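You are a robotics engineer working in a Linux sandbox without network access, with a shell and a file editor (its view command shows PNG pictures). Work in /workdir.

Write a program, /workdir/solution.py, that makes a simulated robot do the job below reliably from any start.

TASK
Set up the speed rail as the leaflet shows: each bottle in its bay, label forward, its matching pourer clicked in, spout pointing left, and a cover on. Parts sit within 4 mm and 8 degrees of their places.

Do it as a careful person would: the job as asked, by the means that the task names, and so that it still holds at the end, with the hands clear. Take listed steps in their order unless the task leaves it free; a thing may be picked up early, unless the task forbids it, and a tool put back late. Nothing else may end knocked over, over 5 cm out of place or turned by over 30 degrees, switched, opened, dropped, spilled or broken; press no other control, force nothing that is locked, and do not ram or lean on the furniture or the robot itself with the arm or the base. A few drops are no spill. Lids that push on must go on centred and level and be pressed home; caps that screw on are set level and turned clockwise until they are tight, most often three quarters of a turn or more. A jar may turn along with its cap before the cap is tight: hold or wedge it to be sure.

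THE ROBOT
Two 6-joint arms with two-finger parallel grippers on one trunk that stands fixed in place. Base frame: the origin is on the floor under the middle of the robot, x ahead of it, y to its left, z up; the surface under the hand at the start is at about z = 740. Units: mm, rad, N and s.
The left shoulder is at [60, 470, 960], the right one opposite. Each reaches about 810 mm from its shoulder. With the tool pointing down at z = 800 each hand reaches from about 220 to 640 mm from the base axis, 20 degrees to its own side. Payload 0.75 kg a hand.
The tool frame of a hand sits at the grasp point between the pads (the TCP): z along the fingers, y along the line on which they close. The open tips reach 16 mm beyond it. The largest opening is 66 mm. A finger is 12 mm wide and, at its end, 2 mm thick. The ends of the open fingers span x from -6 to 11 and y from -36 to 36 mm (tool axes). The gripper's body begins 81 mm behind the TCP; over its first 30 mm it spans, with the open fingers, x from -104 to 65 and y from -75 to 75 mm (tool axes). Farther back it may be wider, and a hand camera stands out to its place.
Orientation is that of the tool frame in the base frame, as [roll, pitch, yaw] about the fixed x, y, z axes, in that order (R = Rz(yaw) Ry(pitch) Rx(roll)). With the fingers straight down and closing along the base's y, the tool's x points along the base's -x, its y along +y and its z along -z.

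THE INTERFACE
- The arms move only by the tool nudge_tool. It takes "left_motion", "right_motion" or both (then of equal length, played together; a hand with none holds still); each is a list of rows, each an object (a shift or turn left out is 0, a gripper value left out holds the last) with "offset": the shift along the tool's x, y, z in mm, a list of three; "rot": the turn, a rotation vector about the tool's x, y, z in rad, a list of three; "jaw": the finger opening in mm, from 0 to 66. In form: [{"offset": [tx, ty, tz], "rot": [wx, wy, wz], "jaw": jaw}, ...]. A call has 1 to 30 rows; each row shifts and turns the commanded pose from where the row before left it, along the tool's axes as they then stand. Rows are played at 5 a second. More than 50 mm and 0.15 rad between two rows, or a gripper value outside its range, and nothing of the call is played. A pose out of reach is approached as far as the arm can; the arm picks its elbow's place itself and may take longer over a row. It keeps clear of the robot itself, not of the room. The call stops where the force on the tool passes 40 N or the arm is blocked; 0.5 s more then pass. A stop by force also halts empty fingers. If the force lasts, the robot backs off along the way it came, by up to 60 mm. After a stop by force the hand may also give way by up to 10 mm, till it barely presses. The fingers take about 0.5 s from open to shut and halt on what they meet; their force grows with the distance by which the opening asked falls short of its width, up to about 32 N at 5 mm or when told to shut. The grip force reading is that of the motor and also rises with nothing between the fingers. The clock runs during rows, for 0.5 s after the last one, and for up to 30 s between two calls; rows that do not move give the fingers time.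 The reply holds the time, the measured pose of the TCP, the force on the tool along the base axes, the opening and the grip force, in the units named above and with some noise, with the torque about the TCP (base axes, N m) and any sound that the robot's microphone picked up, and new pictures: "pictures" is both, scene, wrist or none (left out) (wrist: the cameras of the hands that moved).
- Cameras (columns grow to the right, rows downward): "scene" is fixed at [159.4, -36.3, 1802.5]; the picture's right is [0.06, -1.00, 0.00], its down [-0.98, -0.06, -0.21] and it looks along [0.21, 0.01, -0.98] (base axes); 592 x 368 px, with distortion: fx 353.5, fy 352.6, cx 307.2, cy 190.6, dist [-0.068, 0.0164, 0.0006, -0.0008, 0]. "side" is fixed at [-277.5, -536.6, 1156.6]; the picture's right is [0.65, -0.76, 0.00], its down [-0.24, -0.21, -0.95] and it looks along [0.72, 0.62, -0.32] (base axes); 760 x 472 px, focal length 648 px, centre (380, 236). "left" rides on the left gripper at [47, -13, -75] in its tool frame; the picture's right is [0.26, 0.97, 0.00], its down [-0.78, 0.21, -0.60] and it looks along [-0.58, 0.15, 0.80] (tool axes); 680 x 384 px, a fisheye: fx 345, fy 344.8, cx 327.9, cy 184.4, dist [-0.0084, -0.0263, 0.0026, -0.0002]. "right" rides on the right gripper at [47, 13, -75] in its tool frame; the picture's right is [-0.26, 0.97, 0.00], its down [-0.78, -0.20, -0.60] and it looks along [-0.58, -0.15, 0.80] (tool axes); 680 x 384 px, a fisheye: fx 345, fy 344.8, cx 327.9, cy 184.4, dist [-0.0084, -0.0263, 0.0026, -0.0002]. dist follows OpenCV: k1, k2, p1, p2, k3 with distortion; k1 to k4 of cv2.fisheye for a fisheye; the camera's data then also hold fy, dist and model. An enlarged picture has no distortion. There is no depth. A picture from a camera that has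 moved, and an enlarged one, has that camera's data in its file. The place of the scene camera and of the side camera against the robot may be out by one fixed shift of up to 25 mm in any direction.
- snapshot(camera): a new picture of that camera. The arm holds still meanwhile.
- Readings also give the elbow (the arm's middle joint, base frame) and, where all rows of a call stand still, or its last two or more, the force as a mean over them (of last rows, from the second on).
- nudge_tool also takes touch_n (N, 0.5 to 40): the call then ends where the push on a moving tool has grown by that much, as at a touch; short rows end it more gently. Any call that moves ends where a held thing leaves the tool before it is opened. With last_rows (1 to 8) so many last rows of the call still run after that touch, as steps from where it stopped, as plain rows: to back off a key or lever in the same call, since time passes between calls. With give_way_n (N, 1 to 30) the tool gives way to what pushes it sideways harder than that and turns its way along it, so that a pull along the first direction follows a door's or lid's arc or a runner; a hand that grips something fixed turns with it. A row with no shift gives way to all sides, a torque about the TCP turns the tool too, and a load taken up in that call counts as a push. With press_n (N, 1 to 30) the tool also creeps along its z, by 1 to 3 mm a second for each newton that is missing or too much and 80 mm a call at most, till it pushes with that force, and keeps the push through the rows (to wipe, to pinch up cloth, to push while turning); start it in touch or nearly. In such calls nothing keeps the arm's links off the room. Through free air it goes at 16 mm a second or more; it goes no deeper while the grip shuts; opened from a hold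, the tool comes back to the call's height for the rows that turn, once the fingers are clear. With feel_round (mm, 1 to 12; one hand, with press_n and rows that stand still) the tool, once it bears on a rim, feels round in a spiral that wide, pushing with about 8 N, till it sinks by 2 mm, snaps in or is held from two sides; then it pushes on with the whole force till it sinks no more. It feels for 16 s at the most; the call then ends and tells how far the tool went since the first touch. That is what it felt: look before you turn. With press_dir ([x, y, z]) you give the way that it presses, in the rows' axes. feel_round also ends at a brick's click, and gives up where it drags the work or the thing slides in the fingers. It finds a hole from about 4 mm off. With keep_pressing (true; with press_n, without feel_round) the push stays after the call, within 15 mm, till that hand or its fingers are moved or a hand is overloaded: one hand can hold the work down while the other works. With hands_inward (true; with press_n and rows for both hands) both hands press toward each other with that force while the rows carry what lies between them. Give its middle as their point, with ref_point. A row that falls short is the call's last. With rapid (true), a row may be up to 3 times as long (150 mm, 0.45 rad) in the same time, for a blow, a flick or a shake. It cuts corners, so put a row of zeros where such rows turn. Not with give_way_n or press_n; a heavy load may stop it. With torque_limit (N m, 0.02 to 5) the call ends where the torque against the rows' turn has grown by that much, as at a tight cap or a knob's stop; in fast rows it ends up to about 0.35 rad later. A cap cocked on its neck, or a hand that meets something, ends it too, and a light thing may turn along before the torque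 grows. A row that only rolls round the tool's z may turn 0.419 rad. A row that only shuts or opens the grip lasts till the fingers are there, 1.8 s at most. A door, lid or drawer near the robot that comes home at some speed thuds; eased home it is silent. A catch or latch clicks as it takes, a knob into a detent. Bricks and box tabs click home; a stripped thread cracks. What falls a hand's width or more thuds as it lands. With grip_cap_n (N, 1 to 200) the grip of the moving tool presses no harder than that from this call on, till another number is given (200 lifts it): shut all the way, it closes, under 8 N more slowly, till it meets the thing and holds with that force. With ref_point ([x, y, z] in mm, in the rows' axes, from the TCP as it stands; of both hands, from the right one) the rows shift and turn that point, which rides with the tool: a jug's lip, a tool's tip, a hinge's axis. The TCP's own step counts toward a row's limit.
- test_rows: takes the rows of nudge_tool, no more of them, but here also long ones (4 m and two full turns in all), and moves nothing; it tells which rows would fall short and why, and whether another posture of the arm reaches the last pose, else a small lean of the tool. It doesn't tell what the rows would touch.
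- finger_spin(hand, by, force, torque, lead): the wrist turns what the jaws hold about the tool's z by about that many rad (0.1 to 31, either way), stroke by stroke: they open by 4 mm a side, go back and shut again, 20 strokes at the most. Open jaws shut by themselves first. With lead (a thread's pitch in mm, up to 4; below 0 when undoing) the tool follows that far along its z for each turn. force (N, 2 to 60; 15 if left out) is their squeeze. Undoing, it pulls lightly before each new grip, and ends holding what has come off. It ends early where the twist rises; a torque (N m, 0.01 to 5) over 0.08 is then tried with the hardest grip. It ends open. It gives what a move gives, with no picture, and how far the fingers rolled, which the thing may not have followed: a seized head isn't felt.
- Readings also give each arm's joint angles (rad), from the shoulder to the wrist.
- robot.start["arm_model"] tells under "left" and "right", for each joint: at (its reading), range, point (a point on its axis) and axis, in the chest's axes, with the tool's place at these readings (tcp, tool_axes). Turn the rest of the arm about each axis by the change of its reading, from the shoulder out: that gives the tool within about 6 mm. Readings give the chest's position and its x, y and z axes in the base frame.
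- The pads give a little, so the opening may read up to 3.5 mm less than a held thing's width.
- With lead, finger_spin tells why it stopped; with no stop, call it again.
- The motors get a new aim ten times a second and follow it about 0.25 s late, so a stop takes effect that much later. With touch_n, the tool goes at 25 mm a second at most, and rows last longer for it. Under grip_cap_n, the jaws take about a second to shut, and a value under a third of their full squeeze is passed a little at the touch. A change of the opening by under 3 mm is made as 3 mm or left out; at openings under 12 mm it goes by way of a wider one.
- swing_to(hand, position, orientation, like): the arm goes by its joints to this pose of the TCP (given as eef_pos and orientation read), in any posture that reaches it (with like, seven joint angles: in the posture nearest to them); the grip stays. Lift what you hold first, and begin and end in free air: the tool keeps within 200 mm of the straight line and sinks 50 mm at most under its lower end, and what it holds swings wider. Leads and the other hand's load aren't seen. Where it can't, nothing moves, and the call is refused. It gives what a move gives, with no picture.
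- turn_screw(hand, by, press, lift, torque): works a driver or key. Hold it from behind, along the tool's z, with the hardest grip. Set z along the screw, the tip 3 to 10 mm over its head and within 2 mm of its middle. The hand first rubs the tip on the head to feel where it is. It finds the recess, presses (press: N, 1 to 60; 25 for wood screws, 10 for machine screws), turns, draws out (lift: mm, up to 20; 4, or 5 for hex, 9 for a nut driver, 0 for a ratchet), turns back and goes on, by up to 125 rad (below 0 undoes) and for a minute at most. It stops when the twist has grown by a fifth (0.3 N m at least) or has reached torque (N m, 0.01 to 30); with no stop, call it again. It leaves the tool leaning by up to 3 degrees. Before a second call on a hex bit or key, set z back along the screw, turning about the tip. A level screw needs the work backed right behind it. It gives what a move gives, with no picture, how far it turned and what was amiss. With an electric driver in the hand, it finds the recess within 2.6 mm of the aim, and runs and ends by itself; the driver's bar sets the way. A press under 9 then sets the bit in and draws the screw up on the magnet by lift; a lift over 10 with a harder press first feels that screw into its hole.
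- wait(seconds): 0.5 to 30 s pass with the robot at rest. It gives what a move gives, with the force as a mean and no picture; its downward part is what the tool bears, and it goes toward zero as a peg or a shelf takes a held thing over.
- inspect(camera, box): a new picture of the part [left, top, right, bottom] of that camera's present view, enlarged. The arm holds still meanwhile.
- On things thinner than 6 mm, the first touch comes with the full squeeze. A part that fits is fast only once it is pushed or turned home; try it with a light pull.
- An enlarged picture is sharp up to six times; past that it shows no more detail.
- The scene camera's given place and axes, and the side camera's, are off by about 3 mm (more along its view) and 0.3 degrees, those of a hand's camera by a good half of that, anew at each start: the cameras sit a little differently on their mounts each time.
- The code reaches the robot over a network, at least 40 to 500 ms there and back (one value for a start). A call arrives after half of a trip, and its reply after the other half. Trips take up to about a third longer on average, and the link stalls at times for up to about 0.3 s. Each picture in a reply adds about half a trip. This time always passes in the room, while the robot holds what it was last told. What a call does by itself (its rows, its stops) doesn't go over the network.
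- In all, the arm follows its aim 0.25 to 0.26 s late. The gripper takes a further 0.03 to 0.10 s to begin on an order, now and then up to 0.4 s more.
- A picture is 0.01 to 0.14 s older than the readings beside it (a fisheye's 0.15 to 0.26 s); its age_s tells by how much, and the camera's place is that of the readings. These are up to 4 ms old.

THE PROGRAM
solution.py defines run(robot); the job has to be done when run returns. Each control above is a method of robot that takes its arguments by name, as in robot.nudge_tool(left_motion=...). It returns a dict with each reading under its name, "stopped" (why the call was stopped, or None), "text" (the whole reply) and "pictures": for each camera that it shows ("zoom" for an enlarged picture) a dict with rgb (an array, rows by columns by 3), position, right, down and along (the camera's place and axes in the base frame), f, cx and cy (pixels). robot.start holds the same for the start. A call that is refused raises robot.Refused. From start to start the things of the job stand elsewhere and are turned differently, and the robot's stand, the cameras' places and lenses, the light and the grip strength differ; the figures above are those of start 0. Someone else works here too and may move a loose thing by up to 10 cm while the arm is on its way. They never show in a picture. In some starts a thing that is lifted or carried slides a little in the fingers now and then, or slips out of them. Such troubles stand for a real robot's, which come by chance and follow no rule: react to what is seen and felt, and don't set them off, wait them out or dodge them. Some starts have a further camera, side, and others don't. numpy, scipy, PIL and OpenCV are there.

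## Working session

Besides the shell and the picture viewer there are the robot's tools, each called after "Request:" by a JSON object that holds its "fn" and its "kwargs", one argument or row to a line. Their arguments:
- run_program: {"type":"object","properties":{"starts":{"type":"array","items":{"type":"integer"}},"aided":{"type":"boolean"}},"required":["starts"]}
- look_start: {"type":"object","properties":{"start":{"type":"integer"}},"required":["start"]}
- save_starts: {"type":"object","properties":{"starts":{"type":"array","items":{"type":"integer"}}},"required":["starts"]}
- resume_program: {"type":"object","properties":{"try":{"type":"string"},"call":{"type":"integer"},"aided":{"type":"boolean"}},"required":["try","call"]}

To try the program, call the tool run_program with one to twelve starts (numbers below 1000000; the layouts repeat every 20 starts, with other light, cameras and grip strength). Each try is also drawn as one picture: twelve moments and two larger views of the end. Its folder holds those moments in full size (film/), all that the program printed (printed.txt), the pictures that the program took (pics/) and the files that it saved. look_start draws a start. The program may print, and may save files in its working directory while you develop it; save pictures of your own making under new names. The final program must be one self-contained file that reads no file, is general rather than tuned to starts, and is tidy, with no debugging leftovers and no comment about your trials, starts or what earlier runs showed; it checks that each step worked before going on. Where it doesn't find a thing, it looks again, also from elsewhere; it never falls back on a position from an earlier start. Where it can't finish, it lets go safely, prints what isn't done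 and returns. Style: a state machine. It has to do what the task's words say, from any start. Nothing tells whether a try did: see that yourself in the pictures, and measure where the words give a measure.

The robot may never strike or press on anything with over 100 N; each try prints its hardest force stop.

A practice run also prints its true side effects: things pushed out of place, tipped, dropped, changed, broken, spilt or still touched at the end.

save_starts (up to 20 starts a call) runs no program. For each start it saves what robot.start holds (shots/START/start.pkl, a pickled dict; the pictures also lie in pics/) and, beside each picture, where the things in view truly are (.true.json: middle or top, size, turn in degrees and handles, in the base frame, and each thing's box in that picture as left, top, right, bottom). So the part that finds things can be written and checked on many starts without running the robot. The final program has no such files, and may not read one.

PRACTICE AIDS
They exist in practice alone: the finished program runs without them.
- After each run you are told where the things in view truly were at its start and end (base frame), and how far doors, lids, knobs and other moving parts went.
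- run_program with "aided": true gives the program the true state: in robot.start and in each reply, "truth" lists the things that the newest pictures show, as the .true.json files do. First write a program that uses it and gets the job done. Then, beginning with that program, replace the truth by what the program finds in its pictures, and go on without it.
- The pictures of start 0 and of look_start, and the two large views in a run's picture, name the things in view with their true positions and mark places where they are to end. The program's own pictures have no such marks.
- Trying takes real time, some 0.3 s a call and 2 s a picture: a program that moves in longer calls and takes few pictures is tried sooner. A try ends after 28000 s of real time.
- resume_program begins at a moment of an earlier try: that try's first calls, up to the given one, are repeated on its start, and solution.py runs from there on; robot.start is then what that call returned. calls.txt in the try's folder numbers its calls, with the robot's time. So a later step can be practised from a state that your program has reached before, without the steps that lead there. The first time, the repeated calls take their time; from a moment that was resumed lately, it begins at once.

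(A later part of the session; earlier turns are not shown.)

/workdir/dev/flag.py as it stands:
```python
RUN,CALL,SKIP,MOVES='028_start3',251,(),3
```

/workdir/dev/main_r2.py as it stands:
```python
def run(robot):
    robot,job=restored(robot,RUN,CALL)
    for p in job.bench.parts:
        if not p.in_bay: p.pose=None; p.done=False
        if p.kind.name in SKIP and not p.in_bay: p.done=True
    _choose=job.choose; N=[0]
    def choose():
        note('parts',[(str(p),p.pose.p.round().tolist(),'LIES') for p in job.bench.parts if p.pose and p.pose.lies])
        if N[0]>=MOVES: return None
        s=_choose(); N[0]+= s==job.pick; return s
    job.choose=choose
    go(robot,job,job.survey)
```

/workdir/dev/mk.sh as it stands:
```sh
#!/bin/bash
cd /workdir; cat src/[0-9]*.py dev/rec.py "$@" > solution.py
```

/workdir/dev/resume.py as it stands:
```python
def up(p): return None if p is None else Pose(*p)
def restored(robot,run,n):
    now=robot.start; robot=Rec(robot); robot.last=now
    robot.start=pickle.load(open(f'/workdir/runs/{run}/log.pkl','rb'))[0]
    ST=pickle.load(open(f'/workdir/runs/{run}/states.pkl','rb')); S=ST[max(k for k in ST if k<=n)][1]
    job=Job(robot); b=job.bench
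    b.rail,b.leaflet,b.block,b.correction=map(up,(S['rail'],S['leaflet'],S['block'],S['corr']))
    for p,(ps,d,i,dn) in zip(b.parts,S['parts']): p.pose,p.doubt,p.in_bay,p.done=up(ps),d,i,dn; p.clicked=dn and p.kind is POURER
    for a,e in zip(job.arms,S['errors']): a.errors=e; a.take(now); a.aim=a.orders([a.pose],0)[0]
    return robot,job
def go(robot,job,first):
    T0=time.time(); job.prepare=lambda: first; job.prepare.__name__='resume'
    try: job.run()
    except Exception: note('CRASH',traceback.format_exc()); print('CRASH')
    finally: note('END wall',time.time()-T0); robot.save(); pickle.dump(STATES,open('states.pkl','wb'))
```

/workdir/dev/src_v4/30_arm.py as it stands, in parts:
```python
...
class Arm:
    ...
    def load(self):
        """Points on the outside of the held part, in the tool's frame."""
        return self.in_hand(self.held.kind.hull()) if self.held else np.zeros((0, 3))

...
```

```bash
cd /workdir; cat src/50_plan.py; cat dev/rec.py; cat dev/sum.sh dev/show.sh dev/inj_drop.py
```

```text
# ------------------------------------------------------------------ planning

LEANS = np.radians([0, 12, 24, 34, 44, 54])
HEADINGS = np.radians(np.arange(0, 360, 10))
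SHIFTED = (np.arange(len(HEADINGS))[:, None] + np.arange(len(HEADINGS))) % len(HEADINGS)
MOVE_COST, NO_WAY = 8.0, 1000.0
HAND_BALLS = np.array([(x, y, -85.5, 13) for x in (-4, 13) for y in range(-64, 65, 16)]
                      + [(46, y, -85, 18) for y in (-20, 0, 20)]
                      + [(-14, 0, -114, 30), (-50, 0, -112, 24), (-80, 0, -110, 32)]
                      + [(-10, 0, z, 42) for z in (-150, -180, -210)])


def hand_balls(opening, stride=1):
    """The hand as centres and radii in the tool's frame."""
    fingers = np.concatenate(finger_points(opening))[::stride]
    return np.r_[fingers, HAND_BALLS[:, :3]], np.r_[np.full(len(fingers), stride - 1.0), HAND_BALLS[:, 3]]


def stance_pose(values):
    return Pose(values[:3], tool_axes(*values[3:]))


class Router:
    """Finds free ways for one arm. Its nodes are x, y, z, heading and lean."""

    METRIC = np.array([1, 1, 1, 200, 200])

    def __init__(self, arm, solids, opening):
        self.arm, self.solids = arm, solids
        centres, radii = hand_balls(opening, 4)
        self.centres, self.radii = np.r_[centres, arm.load()], np.r_[radii, np.zeros(len(arm.load()))]

    def node(self, pose):
        heading, lean = stance(pose)
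        bearing = math.atan2(*(pose.p - self.arm.shoulder)[1::-1])
        return np.array([*pose.p, bearing + wrap(heading - bearing), lean])

    def room(self, pose):
        """The joints' leeway, and the arm's distance from each solid."""
        q = self.arm.solve(pose)
        room = (gaps(pose(self.centres), self.solids) - self.radii[:, None]).min(0)
        if q is not None:
            forearm = np.linspace(*self.arm.chain(q)[1][2:4], 7)
            room = np.minimum(room, gaps(forearm, self.solids).min(0) - 50)
        return self.arm.leeway(q), room

    def route(self, start, goal):
        ends = np.array([self.node(start), self.node(goal)])
        limits = [self.room(stance_pose(end)) for end in ends]
        for margin in (45, 22, 10):
            def free(node):
                leeway, room = self.room(stance_pose(node))
                eased = [limit[1] - 1 + 0.3 * max(0, norm(node[:3] - end[:3]) - 50) for end, limit in zip(ends, limits)]
                return leeway > min(0.09, *(limit[0] - 0.01 for limit in limits)) and (room > np.minimum(margin, np.minimum(*eased))).all()

            nodes = self.search(np.array([*ends, *filter(free, self.detours(ends))]), free)
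            if nodes is not None:
                return nodes
        raise Blocked("no free way")

    def detours(self, ends):
        random = np.random.default_rng(0)
        raised = [end + [0, 0, rise, 0, 0] for end in ends for rise in (40, 80, 130, 190, 260)]
        shares = random.uniform(-0.1, 1.1, (120, 1))
        scattered = ends[0] + shares * (ends[1] - ends[0]) + random.normal(size=(120, 5)) * [70, 70, 0, 0.4, 0.2]
        scattered[:, 2] = random.uniform(ends[:, 2].min(), 1150, 120)
        if self.arm.held:
            scattered[:, 4] = ends[:, 4].mean()
        return np.r_[raised, scattered]

    def search(self, nodes, free):
        """The shortest way from the first node to the second; legs are checked only as needed."""
        lengths = norm((nodes[:, None] - nodes) * self.METRIC)
        costs, checked = lengths + 60, set()
        for _ in range(250):
            before = dijkstra(costs, indices=1, return_predecessors=True)[1]
            if before[0] < 0:
                break
            way = [0]
            while way[-1] != 1:
                way.append(before[way[-1]])
            for a, b in itertools.pairwise(way):
                if (a, b) not in checked:
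                    steps = np.linspace(nodes[a], nodes[b], int(lengths[a, b] / 15) + 2)[1:-1]
                    if not all(map(free, [*steps[2::4], *np.delete(steps, np.s_[2::4], 0)])):
                        costs[a, b] = costs[b, a] = np.inf
                        break
                    checked.add((a, b))
            else:
                return nodes[way]
        return None


class Station:
    """A place for a part, and how well each arm can hold the part there at each lean and heading."""

    def __init__(self, arms, kind, place, groups, shunned, offset=0.0, leans=LEANS):
        self.place, self.offset = place, offset
        holds = [kind.hold(Pose(place), heading + offset, lean) for lean in leans for heading in HEADINGS]
        centres, radii = hand_balls(kind.opening)
        effort = np.full((len(arms), len(holds)), NO_WAY)
        for (a, arm), (k, hold) in itertools.product(enumerate(arms), enumerate(holds)):
            q = arm.solve(hold)
            if arm.leeway(q) > 0.04:
                lifted = arm.solve(hold.shifted(kind.lift * UP))
                leeway = min(map(arm.leeway, (q, lifted, arm.solve(backed(hold)))))
                if leeway > 0.04:
                    strain = 600 * kind.weight * max(0, 0.85 - min(q[2], lifted[2])) ** 2
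                    effort[a, k] = (0.2 / leeway) ** 2 + 12 * (stance(hold)[1] - 0.25) ** 2 + strain
                if place[0] < 330 and (gaps(arm.chain(q - arm.errors[:6])[0](centres), [DECK])[:, 0] < radii + 5).any():
                    effort[a, k] += 40
                for other, pose in shunned:
                    if other is arm and norm(pose.p - hold.p) < 30 and norm(pose.since(hold)[3:]) < 0.35:
                        effort[a, k] += 25
        self.effort = effort.reshape(len(arms), len(leans), -1)
        usable = np.flatnonzero(effort.min(0) < NO_WAY)
        hands = np.array([np.r_[holds[k](centres), backed(holds[k])(centres[::3])] for k in usable])
        room = np.full((len(groups), len(holds)), 99.0)
        for row, solids in zip(room, groups):
            near = [solid for solid in solids if gaps(place - 300 * UP, [solid])[0] < 300]
            if near and len(usable):
                row[usable] = (gaps(hands, near).min(2) - np.r_[radii, radii[::3]]).min(1)
            if solids is not groups[0] and near and gaps(place - 300 * UP, near).min() < kind.bulk[0][0] + 2:
                row[:] = 0
        self.room = room.reshape(len(groups), len(leans), -1)

    def costs(self, groups):
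        room = self.room[groups].min(0)
        return (self.effort + np.where(room > 1.5, (14 / np.maximum(room, 1.5)) ** 2, NO_WAY)).reshape(-1, len(HEADINGS))


class Move:
    """One trip of a part: the arm, its stance at the start, and the part's pose at the end."""

    def __init__(self, part, arm, heading, lean, target, to_bay):
        self.part, self.arm, self.heading, self.lean = part, arm, heading, lean
        self.target, self.to_bay = target, to_bay
        self.origin, self.from_bay = part.pose, part.in_bay
        self.seated = None   # the tool's pose with the part set down
        self.righting, self.pressed, self.setbacks = part.pose.lies, False, 0

    def hold(self):
        turned = self.part.pose.heading - self.origin.heading if self.righting else 0
        return self.part.kind.hold(self.part.pose, self.heading + turned, self.lean)


def righting(bench, arms, part, shunned):
    """The best move towards standing a fallen part up, or None. The fingers close across the part.

    A bottle is raised where it lies, and swivels in the fingers. The other parts turn with the
    tool, and may first have to be laid down where the arm has room for that.
    """
    kind, pose, leans = part.kind, part.pose, np.radians(range(-70, 71, 10))
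    alike = [solid for other in bench.of(kind) if other.pose and other is not part for solid in kind.solids(other.pose)]
    groups = [bench.solids(without=bench.of(kind)), alike]

    def costs(pose, turn=0.0):
        """By the tool's side, the arm, its lean while the part lies and the part's turn from this pose."""
        stations = [Station(arms, kind, pose([0, 0, kind.grip]) - kind.grip * UP, groups, shunned, pose.heading + back,
                            leans + turn * math.cos(back)) for back in (0, math.pi)]
        return np.array([station.costs([0, 1]).reshape(len(arms), len(leans), -1) for station in stations])

    if kind is BOTTLE:
        targets = [upright([*pose([0, 0, 55])[:2], TABLE], pose.heading)]
        ends = [costs(targets[0])[..., :1]]
    else:
        targets = [Pose(spot) for spot in bench.spots(kind, arms)]
        ends = [costs(target, pose.tilt) for target in targets]
        rest = np.min(ends, (0, 4))[..., None] if ends else NO_WAY
        for spot in bench.spots(BOTTLE, arms):
            targets.append(tipped([*spot[:2], pose([0, 0, kind.grip])[2]], 0, pose.tilt) @ Pose(-kind.grip * UP))
            there = costs(targets[-1])
            ends.append(there + 3 * MOVE_COST + (there + rest).min((0, 1, 2)))
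    totals = np.array([costs(pose)[..., :1]]) + (ends or NO_WAY)
    k, back, a, lean, heading = np.unravel_index(totals.argmin(), totals.shape)
    if totals.min() >= NO_WAY:
        return None
    grip = Pose(targets[k]([0, 0, kind.grip]))
    target = upright(grip.p, HEADINGS[heading]) @ grip.inverse() @ targets[k]
    return Move(part, arms[a], pose.heading + back * math.pi, leans[lean], target, False)


class Planner:
    """Chooses the order of the parts of one kind, and the moves that bring each to its place.

    A part may have to be set down on the way, to change hands or to be turned further.
    The solids come in groups: what stays, each part where it is, each part where it belongs.
    """

    def __init__(self, bench, arms, parts, shunned):
        self.bench, self.arms, self.parts, self.kind = bench, arms, parts, parts[0].kind
        self.goals = [bench.goal(part) for part in parts]
        places = [part.pose.p for part in parts] + [goal.p for goal in self.goals]
        groups = [bench.solids(without=parts)] + [self.kind.solids(Pose(place)) for place in places]
        offsets = [0] * len(parts) + [goal.heading - part.pose.heading for part, goal in zip(parts, self.goals)]
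        stations = [Station(arms, self.kind, place, groups, shunned, offset)
                    for place, offset in itertools.zip_longest(places + bench.spots(self.kind, arms), offsets, fillvalue=0)]
        self.stations, self.stops = stations[:len(places)], stations[len(places):]
        self.order = functools.cache(self.order)

    def trip(self, k, left):
        """The cost of getting part k to its goal while these parts are left, and the first move."""
        count = len(self.parts)
        groups = [0] + [1 + j if j in left else 1 + count + j for j in range(count) if j != k]
        stations = [self.stations[count + k], self.stations[k], *self.stops]
        costs = np.array([station.costs(groups) for station in stations])
        turning = MOVE_COST + 0.3 * np.abs(wrap(HEADINGS))
        legs = (costs[:, None, :, None] + costs[:, :, SHIFTED]).min((2, 4)) + turning   # from, to, turn
        if self.kind is POURER:
            legs[0] = NO_WAY   # once in its bottle, it stays there
            if self.parts[k].in_bay:
                legs[:, 1:] = NO_WAY
        rest = np.full((len(stations), len(HEADINGS)), NO_WAY)   # by station and turn so far
        rest[0, :1 if self.kind.facing else None] = 0
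        for _ in range(2):
            rest = np.minimum(rest, (legs[:, :, None] + rest[:, SHIFTED]).min((1, 3)))
        stop, shift = np.unravel_index((legs[1] + rest).argmin(), rest.shape)
        grip, step = np.unravel_index((costs[1] + costs[stop][:, SHIFTED[shift]]).argmin(), costs[1].shape)
        target = upright(stations[stop].place, self.parts[k].pose.heading + HEADINGS[shift] + stations[stop].offset)
        move = Move(self.parts[k], self.arms[grip // len(LEANS)], HEADINGS[step], LEANS[grip % len(LEANS)], target,
                    stop == 0 or stop == 1 and self.parts[k].in_bay)
        return min(NO_WAY, legs[1, stop, shift] + rest[stop, shift]), move

    def order(self, left):
        """The least total cost for the parts left, the cost of the first of them, and its first move."""
        options = []
        for k in left:
            cost, move = self.trip(k, left)
            later = self.order(left - {k})[0] if len(left) > 1 else 0
            options.append((cost + 0.999 * later, cost, move))
        return min(options, key=lambda option: option[0])

    def first_move(self):
        _, cost, move = self.order(frozenset(range(len(self.parts))))
        return move if cost < NO_WAY else None


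import pickle, time, traceback
class Rec:
    """dev: logs every call"""
    def __init__(s, robot):
        global REC; REC=s
        s._r=robot; s.start=robot.start; s.Refused=robot.Refused; s.log=[]; s.f=open('out.txt','w'); s.tag=''; s.extra=[]; s.truth={}; s.n=0
    def __getattr__(s,name):
        def call(**k):
            o=getattr(s._r,name)(**k); s.last=o; s.n+=1
            s.log.append((name,s.tag,k,{a:b for a,b in o.items() if a!='pictures'}))
            for t in o.get('truth',[]): s.truth[t['name'] if t['name']!='dust cover' else (t['name'],round(t['centre'][0]/8),round(t['centre'][1]/8))]=t
            return o
        return call
    def say(s,*a): print(f'[{s.n}]',*[round(float(x),2) if isinstance(x,(float,np.floating)) else x for x in a],file=s.f,flush=True)
    def save(s): pickle.dump((s.start,s.log,s.extra),open('log.pkl','wb'))
def note(*a): REC.say(*a)
np.set_printoptions(precision=2, suppress=True, linewidth=200)
def pz(p): return None if p is None else (p.p,p.R)
def state_of(job):
    b=job.bench
    return dict(rail=pz(b.rail),leaflet=pz(b.leaflet),block=pz(b.block),corr=pz(b.correction),parts=[(pz(p.pose),p.doubt,p.in_bay,p.done) for p in b.parts],errors=[a.errors for a in job.arms],mounts=[pz(a.mount) for a in job.arms],lens=[a.lens for a in job.arms])
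def true_pose(part,T):
    k=part.kind
    if k is COVER:
        c=[t for t in T if t['name']=='dust cover']
        if not c or not part.pose: return None
        t=min(c,key=lambda t:norm(np.array(t['centre'])-part.pose([0,0,31])))
    else:
        nm=DRINKS[part.bay] if k is BOTTLE else ('blue','red','green','yellow','purple')[part.bay]
        c=[t for t in T if t['name'].startswith(nm) and t['name'].endswith(k.name)]
        if not c: return None
        t=c[0]
    h,a={'bottle':(80,-90),'pourer':(16.7,180),'cover':(31,0)}[k.name]
    p=upright(np.array(t['centre'],float)-[0,0,h],rad(t['yaw']+a)); p.tl=t['tilt']; return p
def vs_truth(part,T=None):
    t=true_pose(part,T or list(REC.truth.values()))
    if t is None or part.pose is None: return f'{part}: {None if part.pose is None else part.pose.p} no truth'
    return f'{part}: {part.pose.p-t.p} {np.degrees(wrap(part.pose.heading-t.heading)) if part.kind.facing else 0:.0f}±{np.degrees(part.doubt):.0f}'
import os
def sketch(view,outline,match,label=''):
    os.makedirs('sk',exist_ok=True)
    im=np.clip(view.image,0,255).astype(np.uint8); im[view.free==0]//=2
    px,n,ok=view.trace(outline,match.pose)
    for p in px[ok]: cv2.circle(im,tuple((p*8).astype(int).tolist()),10,(0,255,255),-1,cv2.LINE_AA,3)
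    txt=' '.join(f'{t}{match.support(t):.2f}' for t in dict.fromkeys(match.tags.tolist()))
    cv2.putText(im,f'{REC.n} {label}',(3,22),0,.8,(255,0,0),2); cv2.putText(im,txt,(3,im.shape[0]-8),0,.55,(255,0,255),2)
    k=len(os.listdir('sk')); cv2.imwrite(f'sk/{REC.n:04d}_{k}.jpg',im[...,::-1]); note('  see',label,txt)
    REC.extra.append((REC.n,label,pz(view.camera),pz(match.pose)))
import re
def latest(): return REC.last.get('truth') or []
def sound():
    m=re.findall(r'(?im)^.*(?:sound|click|thud|heard).*$',REC.last['text']); return ' '.join(m)[:150]
def raw_truth(part):
    t=true_pose(part,latest()); return None if t is None else (t.p.round(1).tolist(),round(float(np.degrees(t.heading)),1),t.tl)
def held_truth(part,pose):
    q=Part(part.kind,part.bay); q.pose=pose; t=true_pose(q,latest())
    return None if t is None else f'{pose.p-t.p} {np.degrees(wrap(pose.heading-t.heading)):.1f} tilt {t.tl}'
def peek(arm):
    if 'side' in REC.start['pictures'] and arm.held:
        v=View(REC.start['pictures']['side']); P=(arm.pose@arm.in_hand).p+[0,0,15]
        box=zoom_box(v.project(P),np.full(2,75*v.scale(P)),v.size); r=REC.inspect(camera='side',box=box)
        os.makedirs('sk',exist_ok=True); im=r['pictures']['zoom']['rgb'][...,::-1].copy(); cv2.putText(im,f'{REC.n} peek',(3,22),0,.8,(0,0,255),2); cv2.imwrite(f'sk/{REC.n:04d}_p.jpg',im)
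        note('peek',held_truth(arm.held,arm.pose@arm.in_hand))
def vs_truth(part,T=None):
    t=true_pose(part,T or latest())
    if t is None or part.pose is None: return f'{part}: {None if part.pose is None else part.pose.p} no truth'
    return f'{part}: {part.pose.p-t.p} {np.degrees(wrap(part.pose.heading-t.heading)) if part.kind.facing else 0:.0f}±{np.degrees(part.doubt):.0f}'
STATES={}
def keep(job,state):
    if job.bench.rail and state: STATES[REC.n]=(state.__name__,state_of(job))
#!/bin/bash
for d in /workdir/runs/$1_start*; do echo "== $(basename $d) $(grep -c MOVE $d/out.txt) moves"; grep "TROUBLE\|CRASH\|STUCK\|missing \['\|trim\|searched" $d/out.txt | cut -c1-${2:-150} | head -12; done
#!/bin/bash
grep -v "  down\|  see\|  press\|entry\|missing \[\]" /workdir/runs/$1/out.txt | cut -c1-${2:-190} | head -${3:-70}
import random
DROP={'armed':False,'n':0}
_follow=Arm.follow
def follow(self,poses,jaw=None,press=0.0):
    if not (DROP['armed'] and self.held and len(poses)>5): return _follow(self,poses,jaw,press)
    DROP['armed']=False; DROP['n']+=1
    rows,aims=self.rows(self.orders(poses,press)); i=random.randrange(max(1,min(len(rows)-2,26)))
    rows=rows[:i+3]; aim=aims[len(rows)-1]; rows[i]['jaw']=self.held.kind.width+14; rows+=[{'jaw':0}]
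    note('DROPPING',self.held,(aims[i]@self.in_hand).p)
    self.send(rows,aim)
Arm.follow=follow
```

```bash
cd /workdir; cat dev/main_d1.py; grep -n "DROPPING\|missing" runs/028_start3/out.txt | cut -c1-200 | head -40; cat dev/t27.py; ls runs | tail -20
```

```text
_carry=Job.carry
def carry(self):
    m=self.move; arm=m.arm; part=m.part; kind=part.kind
    if kind.name not in KINDS: return _carry(self)
    DROP['armed']=True
    try: self.travel(arm,(m.target@arm.in_hand.inverse()).shifted(kind.lift*UP))
    except Trouble as t: note('dropped',t,sound())
    arm.held=None; part.done=True; arm.grip(OPEN); self.robot.wait(seconds=3); self.park(arm)
    if kind is POURER: part.pose=self.bench.goal(part); part.in_bay=True
    self.survey(); note('LANDED',[(t['name'],t['centre'],t['yaw'],t['tilt']) for t in latest() if t['tilt']>3])
    return self.choose
Job.carry=carry
Job.search=lambda self: self.choose
def run(robot):
    global KINDS
    robot=Rec(robot); job=Job(robot); T0=time.time(); seed=int(robot.start['left_eef_pos'][0]*10); random.seed(seed)
    KINDS=('bottle','cover') if BOTTLES else ('pourer','cover')
    if BOTTLES:
        for p in job.bench.of(POURER): p.done=True
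        _goal=Bench.goal; Bench.goal=lambda s,part: upright([*_goal(s,s.of(BOTTLE)[part.bay]).p[:2],part.kind.seat],s.rail.heading+(part.kind.facing or 0))
    try: job.run()
    except Exception: note('CRASH',traceback.format_exc()); note(robot.last['text'][:300]); print('CRASH')
    finally:
        note('END wall',time.time()-T0)
        robot.save(); pickle.dump(STATES,open('states.pkl','wb'))
2:[105] missing []
12:[117] DROPPING berry bottle [422.61 327.01 981.09]
14:[135] missing ['berry bottle']
25:[149] DROPPING rum bottle [412.46 356.72 865.97]
27:[170] missing ['rum bottle', 'berry bottle']
38:[182] DROPPING syrup bottle [506.5  345.54 876.12]
40:[196] missing ['rum bottle', 'syrup bottle', 'berry bottle']
51:[209] DROPPING lime bottle [413.31 -59.93 926.63]
53:[224] missing ['rum bottle', 'lime bottle', 'syrup bottle', 'berry bottle']
64:[236] DROPPING gin bottle [462.86 -93.54 903.14]
66:[251] missing ['gin bottle', 'rum bottle', 'syrup bottle', 'berry bottle']
74:[261] DROPPING lime cover [ 235.52 -121.48  824.98]
76:[276] missing ['gin bottle', 'rum bottle', 'syrup bottle', 'berry bottle']
82:[295] missing ['gin bottle', 'rum bottle', 'syrup bottle', 'berry bottle']
89:[306] DROPPING rum cover [386.74  -1.71 889.81]
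91:[321] missing ['gin bottle', 'rum bottle', 'syrup bottle', 'berry bottle']
99:[331] DROPPING gin cover [429.06 248.76 953.95]
101:[345] missing ['gin bottle', 'rum bottle', 'syrup bottle', 'berry bottle']
109:[353] DROPPING syrup cover [ 375.42 -137.25  848.56]
111:[367] missing ['gin bottle', 'rum bottle', 'syrup bottle', 'berry bottle']
119:[379] DROPPING berry cover [445.32 -33.15 995.43]
121:[394] missing ['gin bottle', 'rum bottle', 'syrup bottle', 'berry bottle']
exec(open('/workdir/dev/t23.py').read().split("if __name__")[0])
import time
MID={BOTTLE:80,COVER:31,POURER:16.7}
for arg in sys.argv[1:]:
    run,names=arg.split(':'); R,out=surveys(run); seen=[]
    for big,S,T in out:
      b=bench_of(S); V=None
      arms=[Arm(Stub(R.start),n) for n in ('left','right')]
      for a,e in zip(arms,S['errors']): a.errors=e
      for kind in KINDS:
        if kind.name[0] not in names: continue
        for t in T:
            P=np.array(t['centre'],float)
            if kind.name in t['name'] and 'block' not in t['name'] and t['tilt']>30 and 700<P[2]<770 and all(norm(P-q)>60 or k is not kind for k,q in seen):
                seen.append((kind,P)); V=V or [R.view(n,up(S['corr'])) for n in big]; v=min(V,key=lambda v:np.abs(v.project(P)/v.size-.5).max())
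                m=kind.fit_lying(v,[find(v,kind.side,tipped(P,a,rad(t['tilt']))@Pose(-MID[kind]*UP),8,2,[10,10,.5,.003,.003,.2],tries=1).pose for a in HEADINGS],2)
                if not m: print(run,t['name'],P,'no fit'); continue
                part=next(p for p in b.of(kind)[::-1] if p.pose is None or p is b.of(kind)[0]); old=part.pose; part.pose=m.pose; t0=time.time()
                mv=righting(b,arms,part,[]); part.pose=old
                print(run,t['name'],P,'h %.0f tilt %.0f'%(np.degrees(m.pose.heading),np.degrees(m.pose.tilt)),mv and (mv.arm.name,np.degrees([wrap(mv.heading),mv.lean]).round(),mv.target.p.round(),'FLAT' if mv.target.lies else ''),'%.0fs'%(time.time()-t0))
025_start22
025_start23
026_start8
027_start39
027_start44
027_start45
027_start46
027_start47
027_start48
028_start0
028_start1
028_start2
028_start3
029_start4
029_start5
029_start6
029_start9
030_start47
031_start3
032_start3
```

```bash
cd /workdir; for r in 028_start0 028_start1 028_start2 028_start3 029_start4 029_start5 029_start6 029_start9; do echo == $r; grep "LANDED" runs/$r/out.txt | tail -1 | cut -c1-900; done; time python3 dev/t27.py 028_start0:c 028_start2:c 028_start3:c 029_start4:pc 029_start5:pc 029_start6:pc 029_start9:pc
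```

```text
== 028_start0
[368] LANDED [('gin batch bottle', [638.0, -248.0, 766.0], 74.0, 91), ('dust cover', [368.0, 193.0, 757.0], 175.0, 90), ('lime batch bottle', [542.0, -126.0, 766.0], -12.0, 90), ('dust cover', [265.0, -186.0, 757.0], -150.0, 90), ('syrup batch bottle', [527.0, 145.0, 766.0], 0.0, 91), ('dust cover', [555.0, 55.0, 771.0], 163.0, 146), ('berry batch bottle', [292.0, 111.0, 766.0], 12.0, 91), ('dust cover', [405.0, -233.0, 757.0], -74.0, 90)]
== 028_start1
[367] LANDED [('gin batch bottle', [581.0, -441.0, 766.0], 176.0, 91), ('rum batch bottle', [386.0, 17.0, 778.0], 119.0, 82), ('lime batch bottle', [413.0, -215.0, 766.0], 37.0, 90), ('dust cover', [43.0, -388.0, 17.0], -53.0, 90), ('syrup batch bottle', [706.0, 346.0, 766.0], -129.0, 92), ('dust cover', [378.0, -53.0, 757.0], -177.0, 90), ('berry batch bottle', [378.0, 277.0, 767.0], 113.0, 91)]
== 028_start2
[343] LANDED [('gin batch bottle', [375.0, -28.0, 766.0], -71.0, 91), ('dust cover', [338.0, 24.0, 757.0], -180.0, 90), ('rum batch bottle', [683.0, 201.0, 768.0], 154.0, 90), ('dust cover', [578.0, 289.0, 757.0], 44.0, 90), ('lime batch bottle', [262.0, -187.0, 766.0], 14.0, 90), ('dust cover', [365.0, 76.0, 756.0], -156.0, 90), ('syrup batch bottle', [424.0, 121.0, 768.0], 176.0, 90), ('dust cover', [602.0, 78.0, 757.0], 55.0, 90), ('berry batch bottle', [330.0, 194.0, 766.0], 3.0, 91), ('dust cover', [477.0, -332.0, 757.0], 41.0, 90)]
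== 028_start3
[394] LANDED [('dust cover', [351.0, 249.0, 757.0], -71.0, 90), ('rum batch bottle', [315.0, 376.0, 766.0], 45.0, 90), ('dust cover', [337.0, -51.0, 757.0], -35.0, 90), ('lime batch bottle', [417.0, -235.0, 766.0], 177.0, 90), ('dust cover', [335.0, -149.0, 756.0], 91.0, 90), ('syrup batch bottle', [576.0, 383.0, 766.0], -22.0, 91), ('dust cover', [251.0, -77.0, 757.0], -60.0, 90), ('berry batch bottle', [334.0, 168.0, 766.0], 110.0, 91), ('dust cover', [682.0, -189.0, 757.0], 75.0, 90)]
== 029_start4
[824] LANDED [('dust cover', [364.0, 171.0, 17.0], 97.0, 90), ('dust cover', [432.0, 105.0, 757.0], -74.0, 90), ('dust cover', [406.0, -52.0, 757.0], -65.0, 90), ('dust cover', [545.0, -167.0, 757.0], -139.0, 90), ('blue pourer', [455.0, 230.0, 762.0], -59.0, 67), ('red pourer', [427.0, 192.0, 752.0], 0.0, 109), ('green pourer', [496.0, 92.0, 751.0], -159.0, 110), ('yellow pourer', [-124.0, 615.0, 12.0], 42.0, 108), ('purple pourer', [334.0, -42.0, 751.0], 25.0, 110)]
== 029_start5
    self.survey(); note('LANDED',[(t['name'],t['centre'],t['yaw'],t['tilt']) for t in latest() if t['tilt']>3])
== 029_start6
    self.survey(); note('LANDED',[(t['name'],t['centre'],t['yaw'],t['tilt']) for t in latest() if t['tilt']>3])
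== 029_start9
    self.survey(); note('LANDED',[(t['name'],t['centre'],t['yaw'],t['tilt']) for t in latest() if t['tilt']>3])
028_start0 dust cover [ 265. -186.  757.] h -60 tilt 90 None 5s
028_start0 dust cover [ 405. -233.  757.] h -165 tilt 90 ('right', array([-165.,  -20.]), array([ 299., -108.,  740.]), '') 4s
028_start0 dust cover [368. 193. 757.] h -94 tilt 90 ('left', array([86., 50.]), array([308.,  52., 740.]), '') 4s
028_start2 dust cover [370.  23. 757.] h 90 tilt 90 ('right', array([90., 20.]), array([ 289., -161.,  757.]), 'FLAT') 3s
028_start2 dust cover [ 477. -332.  757.] h 131 tilt 90 ('right', array([-49.,  50.]), array([ 317., -112.,  740.]), '') 3s
028_start2 dust cover [578. 289. 757.] h 134 tilt 90 ('left', array([-46.,  40.]), array([387., -72., 740.]), '') 3s
028_start2 dust cover [602.  78. 757.] h -34 tilt 91 None 3s
028_start3 dust cover [251. -77. 757.] h 29 tilt 91 ('right', array([ 29., -30.]), array([237., -15., 740.]), '') 4s
028_start3 dust cover [337. -51. 757.] h -125 tilt 90 ('right', array([55.,  0.]), array([ 262., -108.,  757.]), 'FLAT') 3s
028_start3 dust cover [351. 249. 757.] h -162 tilt 90 None 4s
028_start3 dust cover [ 335. -149.  756.] h -180 tilt 90 ('right', array([-180.,  -20.]), array([236., -45., 740.]), '') 3s
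028_start3 dust cover [ 682. -189.  757.] h -17 tilt 91 None 3s
029_start4 red pourer [440. 187. 751.] h 75 tilt 110 ('left', array([-105.,   40.]), array([ 342., -196.,  757.]), 'FLAT') 2s
029_start4 purple pourer [416. -72. 751.] h -141 tilt 110 None 2s
029_start4 green pourer [496.  92. 751.] h 98 tilt 110 None 3s
029_start4 dust cover [445. -16. 757.] h 44 tilt 90 ('right', array([44., 10.]), array([ 314., -156.,  756.]), 'FLAT') 3s
029_start4 purple pourer [334. -42. 751.] h -79 tilt 110 ('right', array([-79., -40.]), array([363.,  90., 772.]), '') 3s
029_start4 dust cover [ 545. -167.  757.] h 130 tilt 90 None 3s
029_start4 dust cover [432. 105. 757.] h 16 tilt 90 ('left', array([-164.,    0.]), array([374.,  -7., 757.]), 'FLAT') 3s
029_start5 purple pourer [446. -37. 752.] h 105 tilt 111 None 3s
029_start5 yellow pourer [328. -11. 752.] h -153 tilt 107 ('left', array([27.,  0.]), array([284.,  99., 757.]), 'FLAT') 3s
029_start5 green pourer [449.  87. 752.] no fit
029_start6 red pourer [ 295. -114.  762.] h -139 tilt 66 ('right', array([-139.,   20.]), array([292., -12., 756.]), 'FLAT') 5s
029_start6 blue pourer [380. 187. 762.] h -144 tilt 68 ('left', array([-144.,  -20.]), array([314., 106., 772.]), '') 4s
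029_start9 purple pourer [ 260. -200.  751.] h -143 tilt 109 ('right', array([37., 10.]), array([278.,   4., 757.]), 'FLAT') 3s
real	1m37.386s
user	1m26.937s
sys	0m10.125s
```

```bash
cd /workdir; echo "RUN,CALL,SKIP,MOVES='028_start3',394,('bottle','pourer'),4" > dev/flag.py; dev/mk.sh dev/flag.py dev/resume.py dev/main_r2.py; python3 -c "import solution"
```

```text
(no output)
```

Request:
{"fn": "resume_program", "kwargs": {
  "try": "028_start3",
  "call": 394,
  "aided": true
}}

```text
start 3: the program ran to its end; ended at 1202 s after 192 calls; force stops 0; side effects: rail bottle gin was dropped, not set down; rail bottle rum was dropped, not set down; rail bottle berry was dropped, not set down; rail bottle syrup was dropped, not set down; picture: runs/033_start3/film.png
truly, at the start (base frame, mm): gin batch bottle middle [587.0, -181.0, 820.0], turned 8.0 degrees; dust cover middle [327.0, 191.0, 771.0], turned 56.0 degrees; rum batch bottle middle [372.0, 402.0, 820.0], turned 91.0 degrees; dust cover middle [366.0, -89.0, 771.0], turned -130.0 degrees; lime batch bottle middle [442.0, -144.0, 820.0], turned 62.0 degrees; dust cover middle [365.0, -177.0, 771.0], turned 65.0 degrees; syrup batch bottle middle [484.0, 424.0, 820.0], turned -34.0 degrees; dust cover middle [228.0, -120.0, 771.0], turned 100.0 degrees; berry batch bottle middle [357.0, 500.0, 820.0], turned -55.0 degrees; dust cover middle [237.0, -195.0, 771.0], turned 67.0 degrees; blue pourer middle [236.0, 238.0, 789.0], turned -61.0 degrees; red pourer middle [234.0, 134.0, 789.0], turned -141.0 degrees; green pourer middle [238.0, 342.0, 789.0], turned -16.0 degrees; yellow pourer middle [237.0, 290.0, 789.0], turned -91.0 degrees; purple pourer middle [235.0,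 186.0, 789.0], turned -111.0 degrees; pourer block middle [236.0, 238.0, 756.0], turned -91.0 degrees
truly, at the end (base frame, mm): gin batch bottle middle [474.0, -206.0, 820.0], turned 57.0 degrees; dust cover middle [351.0, 249.0, 757.0], turned -71.0 degrees; rum batch bottle middle [315.0, 376.0, 766.0], turned 45.0 degrees; dust cover middle [367.0, 59.0, 771.0], turned 65.0 degrees; lime batch bottle middle [417.0, -235.0, 766.0], turned 177.0 degrees; dust cover middle [335.0, -149.0, 756.0], turned 91.0 degrees; syrup batch bottle middle [576.0, 383.0, 766.0], turned -22.0 degrees; dust cover middle [360.0, -72.0, 771.0], turned -44.0 degrees; berry batch bottle middle [334.0, 168.0, 766.0], turned 110.0 degrees; dust cover middle [682.0, -189.0, 757.0], turned 75.0 degrees; blue pourer middle [206.0, 224.0, 789.0], turned -52.0 degrees; red pourer middle [214.0, 124.0, 789.0], turned -139.0 degrees; green pourer middle [197.0, 330.0, 789.0], turned 19.0 degrees; yellow pourer middle [201.0, 277.0, 789.0], turned -102.0 degrees; purple pourer middle [211.0, 176.0, 789.0], turned -116.0 degrees; ice strainer middle [250.0, 750.0, 765.0], turned 90.0 degrees
pick: the rum cover is not where it was
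release: the arm fell short
recover: the arm fell short
Not done: the berry cover.
Not done: the gin cover.
Not done: the syrup cover.
Not done: the rum cover.
Not done: the lime cover.
```

```bash
cd /workdir; dev/show.sh 033_start3 200 90
```

```text
[16] missing ['lime bottle']
[16] parts [('rum bottle', [377.0, 314.0, 766.0], 'LIES'), ('syrup bottle', [555.0, 300.0, 767.0], 'LIES'), ('berry bottle', [355.0, 169.0, 767.0], 'LIES'), ('syrup cover', [356.0, -32.0, 757.0], 'LIE
[16] MOVE rum cover right [54.61  0.   65.39] [355.74 -32.25 756.63] [279.    65.26 756.63] False
[20] sight 0.0 rum cover: [18.9  20.64 29.35] 0±180
[20] parts [('rum bottle', [377.0, 314.0, 766.0], 'LIES'), ('syrup bottle', [555.0, 300.0, 767.0], 'LIES'), ('berry bottle', [355.0, 169.0, 767.0], 'LIES'), ('rum cover', [356.0, -30.0, 755.0], 'LIES'
[20] MOVE rum cover right [54.55  0.   65.45] [355.9  -30.36 755.35] [279.    65.26 755.35] False
[22] sight 0.0 rum cover: [18.3  20.35 30.28] 0±180
[29] at hold [ 0.23 -0.62 -0.69]
[30] grip 30.1 12.9 [ 0.23 -0.38 -0.53] rum cover: [16.3  21.35 31.28] 0±180
[31] lifted 30.1 [ 1.08 -1.49 71.56]
[34] in hand [ 0.68  1.77 -0.61] [-0.47  0.1   0.02] was [-17.33  22.7   31.35] -88.1 tilt 89 now [-16.65  24.47  30.74] -88.4 tilt 89
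[58] sight 0.0 rum cover: [-16.02  23.75  30.61] 0±180
[70] missing ['lime bottle']
[70] parts [('rum bottle', [377.0, 314.0, 766.0], 'LIES'), ('syrup bottle', [555.0, 300.0, 767.0], 'LIES'), ('berry bottle', [412.0, 189.0, 767.0], 'LIES'), ('rum cover', [280.0, 65.0, 756.0], 'LIES')
[70] MOVE rum cover right [120.04  60.   179.96] [279.98  64.75 755.61] [336.25 -46.29 740.  ] False
[74] sight None rum cover: [-16.02  23.75  30.61] 0±180
[74] TROUBLE pick the rum cover is not where it was 
[90] missing ['lime bottle']
[90] parts [('rum bottle', [377.0, 314.0, 766.0], 'LIES'), ('syrup bottle', [555.0, 300.0, 767.0], 'LIES'), ('berry bottle', [412.0, 189.0, 767.0], 'LIES'), ('rum cover', [280.0, 65.0, 756.0], 'LIES')
[90] MOVE rum cover right [-59.96 -40.    79.96] [279.98  64.75 755.61] [367.19  53.42 740.  ] False
[93] sight 0.0 rum cover: [-17.14  17.66  29.47] 0±180
[101] at hold [-0.96  0.8   2.08]
[102] grip 30.2 11.9 [-0.3   0.99  2.6 ] rum cover: [-17.14  17.66  29.47] 0±180
[103] lifted 30.2 [-1.05 -1.95 70.11]
[106] in hand [ 1.5  -0.55 -2.08] [-0.99  1.78 -0.  ] was [-0.32 -5.66  2.09] -44.8 tilt 1 now [ 1.18 -6.21  0.01] -44.8 tilt 1
[128] sight 180.0 rum cover: [ 3.65 -6.09 -0.98] 0±180
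[140] missing ['lime bottle']
[140] parts [('rum bottle', [377.0, 314.0, 766.0], 'LIES'), ('syrup bottle', [555.0, 300.0, 767.0], 'LIES'), ('berry bottle', [412.0, 189.0, 767.0], 'LIES'), ('lime cover', [224.0, -98.0, 756.0], 'LIE
[140] MOVE lime cover right [ 28.84 -30.   111.16] [224.26 -98.35 756.2 ] [236.72   4.65 740.  ] False
[144] sight 0.0 lime cover: [-25.69 -20.31  29.  ] 0±180
[144] parts [('rum bottle', [377.0, 314.0, 766.0], 'LIES'), ('syrup bottle', [555.0, 300.0, 767.0], 'LIES'), ('berry bottle', [412.0, 189.0, 767.0], 'LIES'), ('lime cover', [225.0, -97.0, 755.0], 'LIE
[144] MOVE lime cover right [-150.27   40.    -49.73] [225.31 -97.31 755.  ] [355.97 -76.48 740.  ] False
[147] sight 0.0 lime cover: [-31.07 -22.33  30.2 ] 0±180
[155] at hold [-0.88 -0.7  -1.86]
[156] grip 30.4 13.2 [-1.18 -0.89 -1.83] lime cover: [-31.07 -22.33  31.2 ] 0±180
[157] lifted 30.4 [-0.88 -1.53 71.31]
[160] in hand [-1.    1.18  1.36] [-5.75 -0.93  0.01] was [-3.45 -5.92 -2.41] 23.7 tilt 2 now [-4.45 -4.74 -1.05] 23.7 tilt 2
[176] TROUBLE release the arm fell short 
[178] TROUBLE recover the arm fell short 
[192] missing ['lime bottle']
[192] parts [('rum bottle', [377.0, 314.0, 766.0], 'LIES'), ('syrup bottle', [555.0, 300.0, 767.0], 'LIES'), ('berry bottle', [412.0, 189.0, 767.0], 'LIES')]
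[192] END wall 437.1
```

View /workdir/runs/033_start3/film.png

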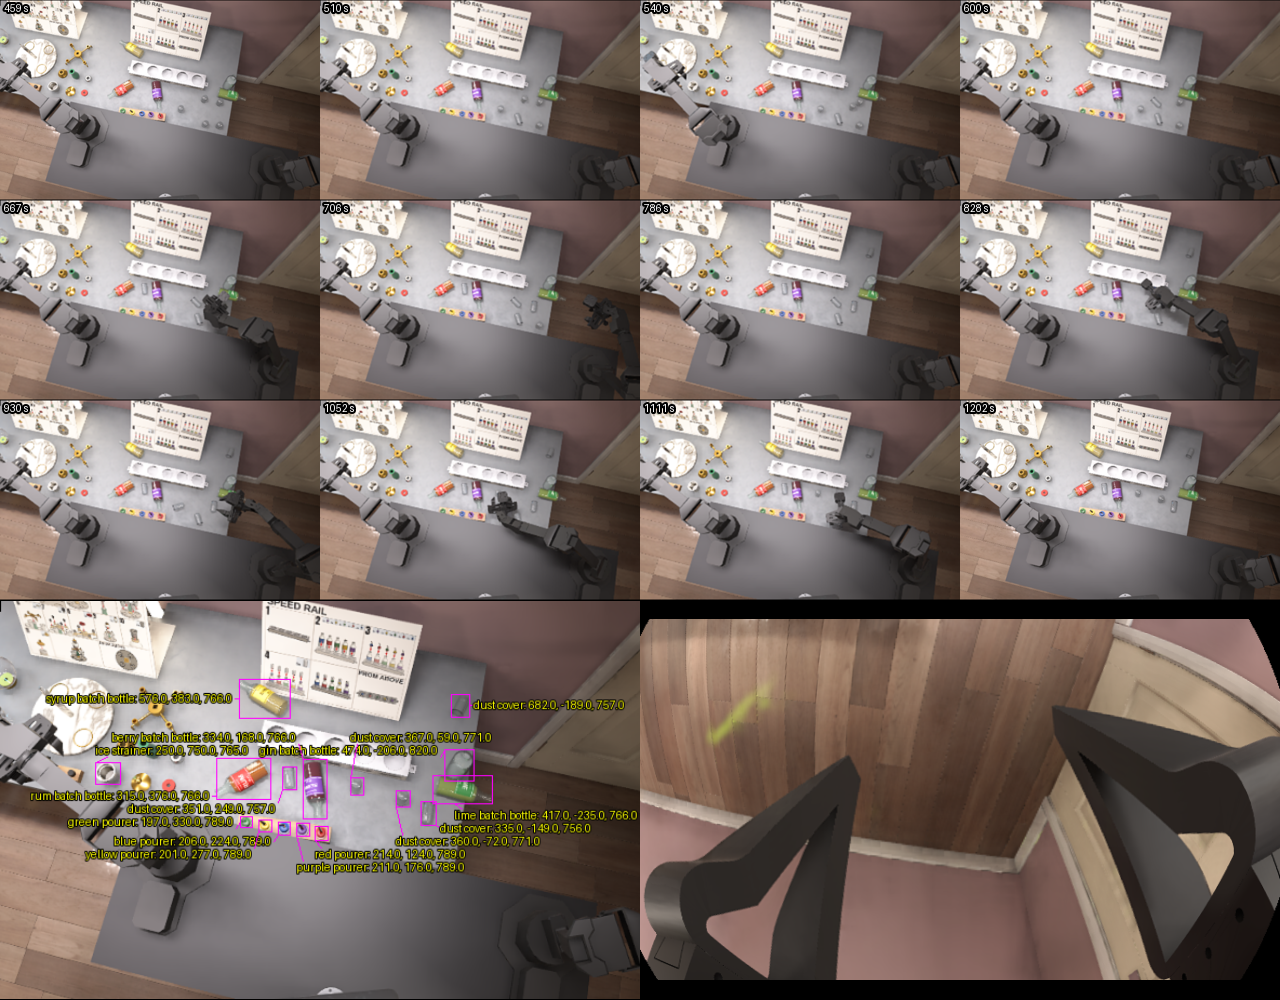

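```bash
cd /workdir; cat dev/t3.py; python3 dev/t3.py 033_start3 172 180 | cut -c1-600; python3 - <<'E'
import pickle
s,log,ex=pickle.load(open('/workdir/runs/033_start3/log.pkl','rb'))
for i in (175,177): print(log[i][3]['text'][:700]); print(log[i][2])
E
```

```text
exec(open('/workdir/dev/lib.py').read())
def show(run,a,b):
    R=Run(run)
    for i in range(a-1,b):
        n,tag,k,o=R.log[i]
        if n!='nudge_tool': print(i+1,n); continue
        h='left' if 'left_motion' in k else 'right'
        rows=k[h+'_motion']
        print(i+1,h,len(rows),np.sum([r.get('offset',[0,0,0]) for r in rows],0),np.array(o[h+'_eef_pos']),'F',np.array(o[h+'_contact_force']),'q',np.delete(o[h+'_joint angles'],2),o['stopped'])
if __name__=='__main__': show(sys.argv[1],int(sys.argv[2]),int(sys.argv[3]))
172 right 1 [-7.44  7.93  2.82] [347.7 -89.3 763.2] F [-1.5 -6.5  7.9] q [ 1.2   0.78  1.62 -0.92  0.98 -0.73] None
173 right 1 [ 5.21 -6.5  -4.46] [347.8 -89.3 763.4] F [0.7 1.3 1.3] q [ 1.2   0.78  1.62 -0.92  0.98 -0.73] None
174 right 3 [0 0 0] [347.7 -89.  763.5] F [1.  2.2 0.8] q [ 1.2   0.78  1.62 -0.92  0.98 -0.72] None
175 right 2 [  3.08  -0.84 -21.99] [336.6 -86.2 772.5] F [ 3.4  9.9 -6.3] q [ 1.23  0.75  1.62 -0.89  1.   -0.74] None
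176 right 2 [ -1.79   2.25 -14.57] [328.6 -85.2 777.9] F [ 3.5  7.4 -7.3] q [ 1.24  0.73  1.63 -0.88  1.02 -0.74] None
177 right 3 [0 0 0] [328.5 -85.2 778.2] F [ 4.   6.2 -6.4] q [ 1.24  0.73  1.63 -0.88  1.02 -0.74] None
178 right 7 [ -5.93   2.87 -65.02] [328.5 -85.3 778.4] F [ 3.   7.4 -7. ] q [ 1.24  0.73  1.63 -0.88  1.02 -0.74] None
179 swing_to
180 swing_to
time_s: 1177.0
left_eef_pos: [160.7, 703.2, 1120.1]
left_orientation: [3.077, -0.012, -2.074]
left_contact_force: [-0.4, 1.0, 0.4]
left_ft_torque: [0.04, -0.01, -0.02]
left_gripper_width: 65.6
left_grasp_force: 0.0
left_joint angles: [-1.114, -0.325, 0.0, 1.709, -0.066, 1.768, -0.059]
left_elbow: [43.0, 434.9, 1262.8]
right_eef_pos: [328.6, -85.2, 777.9]
right_orientation: [-2.955, -0.695, -0.65]
right_contact_force: [3.5, 7.4, -7.3]
right_ft_torque: [0.16, 0.01, 0.14]
right_gripper_width: 52.5
right_grasp_force: 0.0
right_joint angles: [1.244, 0.735, 0.0, 1.632, -0.878, 1.021, -0.745]
right_elbow: [139.0, -237.9, 1143.1]
right hand out of reach, approached as far as the arm can: row 2 (row 
{'right_motion': [{'offset': [-0.8134324867971182, 1.6683481605695265, -7.142171410187224], 'rot': [-0.0011681593094924718, 0.0023808435667230557, -0.007398489568057754]}, {'offset': [-0.9720030241016613, 0.5796930024677279, -7.424263624207623], 'rot': [-0.00039515123641887916, -0.0012467458423578478, -0.00141050498620841]}]}
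time_s: 1179.8
left_eef_pos: [160.7, 703.2, 1120.1]
left_orientation: [3.077, -0.012, -2.074]
left_contact_force: [0.0, 0.6, 0.2]
left_ft_torque: [-0.01, 0.03, 0.01]
left_gripper_width: 65.6
left_grasp_force: 0.0
left_joint angles: [-1.114, -0.325, 0.0, 1.709, -0.066, 1.768, -0.059]
left_elbow: [43.0, 434.9, 1262.8]
right_eef_pos: [328.5, -85.3, 778.4]
right_orientation: [-2.955, -0.695, -0.648]
right_contact_force: [3.0, 7.4, -7.0]
right_ft_torque: [0.16, 0.05, 0.19]
right_gripper_width: 52.5
right_grasp_force: 0.1
right_joint angles: [1.244, 0.733, 0.0, 1.632, -0.876, 1.021, -0.745]
right_elbow: [139.0, -237.9, 1143.1]
right hand out of reach, approached as far as the arm can: row 1 (row 1
{'right_motion': [{'offset': [0.8614776930885086, -0.0006223606396368587, -13.212221801234888], 'rot': [0.002324232674327133, -0.0041815990512535555, 0.0014777882537012482]}, {'offset': [-1.2097822880257554, 1.4237595598446902, -8.185876681012779], 'rot': [-0.001863411397151649, -0.0011199883868817366, -0.00302822349699683]}, {'offset': [-1.1702615133673206, 1.0454762616800555, -8.346229593928149], 'rot': [-0.001115734070135782, -0.0013192037830877291, -0.0024364226375222816]}, {'offset': [-1.1372451666061543, 0.6669255926837617, -8.520958619668487], 'rot': [-0.00036663792057396683, -0.0015564261941345958, -0.0018393347781194343]}, {'offset': [-1.1102345319740081, 0.28880390209133944, -8.71033164585837], 'rot': [0.00038415073430084527, -0.0018321884548716993, -0.0012368893080717416]}, {'offset': [-1.0887192994816322, -0.08812522909232161, -8.914502734582745], 'rot': [0.0011367732226164804, -0.002146983083778545, -0.0006290731149706046]}, {'offset': [-1.0721746628279014, -0.4630401958178171, -9.133509272009695], 'rot': [0.0018912486638953546, -0.002501254122498436, -1.5920733576492283e-05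]}]}
```

```bash
cd /workdir; python3 - <<'E'
import pickle
s,log,ex=pickle.load(open('/workdir/runs/033_start3/log.pkl','rb'))
for i in (175,177,178,179): print(i, log[i][3]['text'][600:1300].split('\n',1)[1][:600]); print()
E
grep -l "fell short" runs/0[12]*/out.txt
```

```text
175 right hand out of reach, approached as far as the arm can: row 2 (row 2: the arm would meet the robot's body; short by 4.0 mm and 0.0 rad)
right joints allow a turn about the tool's z of: [3.665, 0.0]
chest position: [-0.1, -0.0, 960.1]
chest axes: [[1.0, 0.0, 0.0], [0.0, 1.0, 0.0], [0.0, 0.0, 1.0]]

177 right hand out of reach, approached as far as the arm can: row 1 (row 1: the arm would meet the robot's body; short by 11.0 mm and 0.0 rad)
right joints allow a turn about the tool's z of: [3.665, 0.0]
chest position: [-0.1, -0.0, 960.1]
chest axes: [[1.0, 0.0, 0.0], [0.0, 1.0, 0.0], [0.0, 0.0, 1.0]]

178 chest position: [-0.1, -0.0, 960.1]
chest axes: [[1.0, 0.0, 0.0], [0.0, 1.0, 0.0], [0.0, 0.0, 1.0]]

179 chest position: [-0.1, -0.0, 960.1]
chest axes: [[1.0, 0.0, 0.0], [0.0, 1.0, 0.0], [0.0, 0.0, 1.0]]

runs/019_start0/out.txt
```

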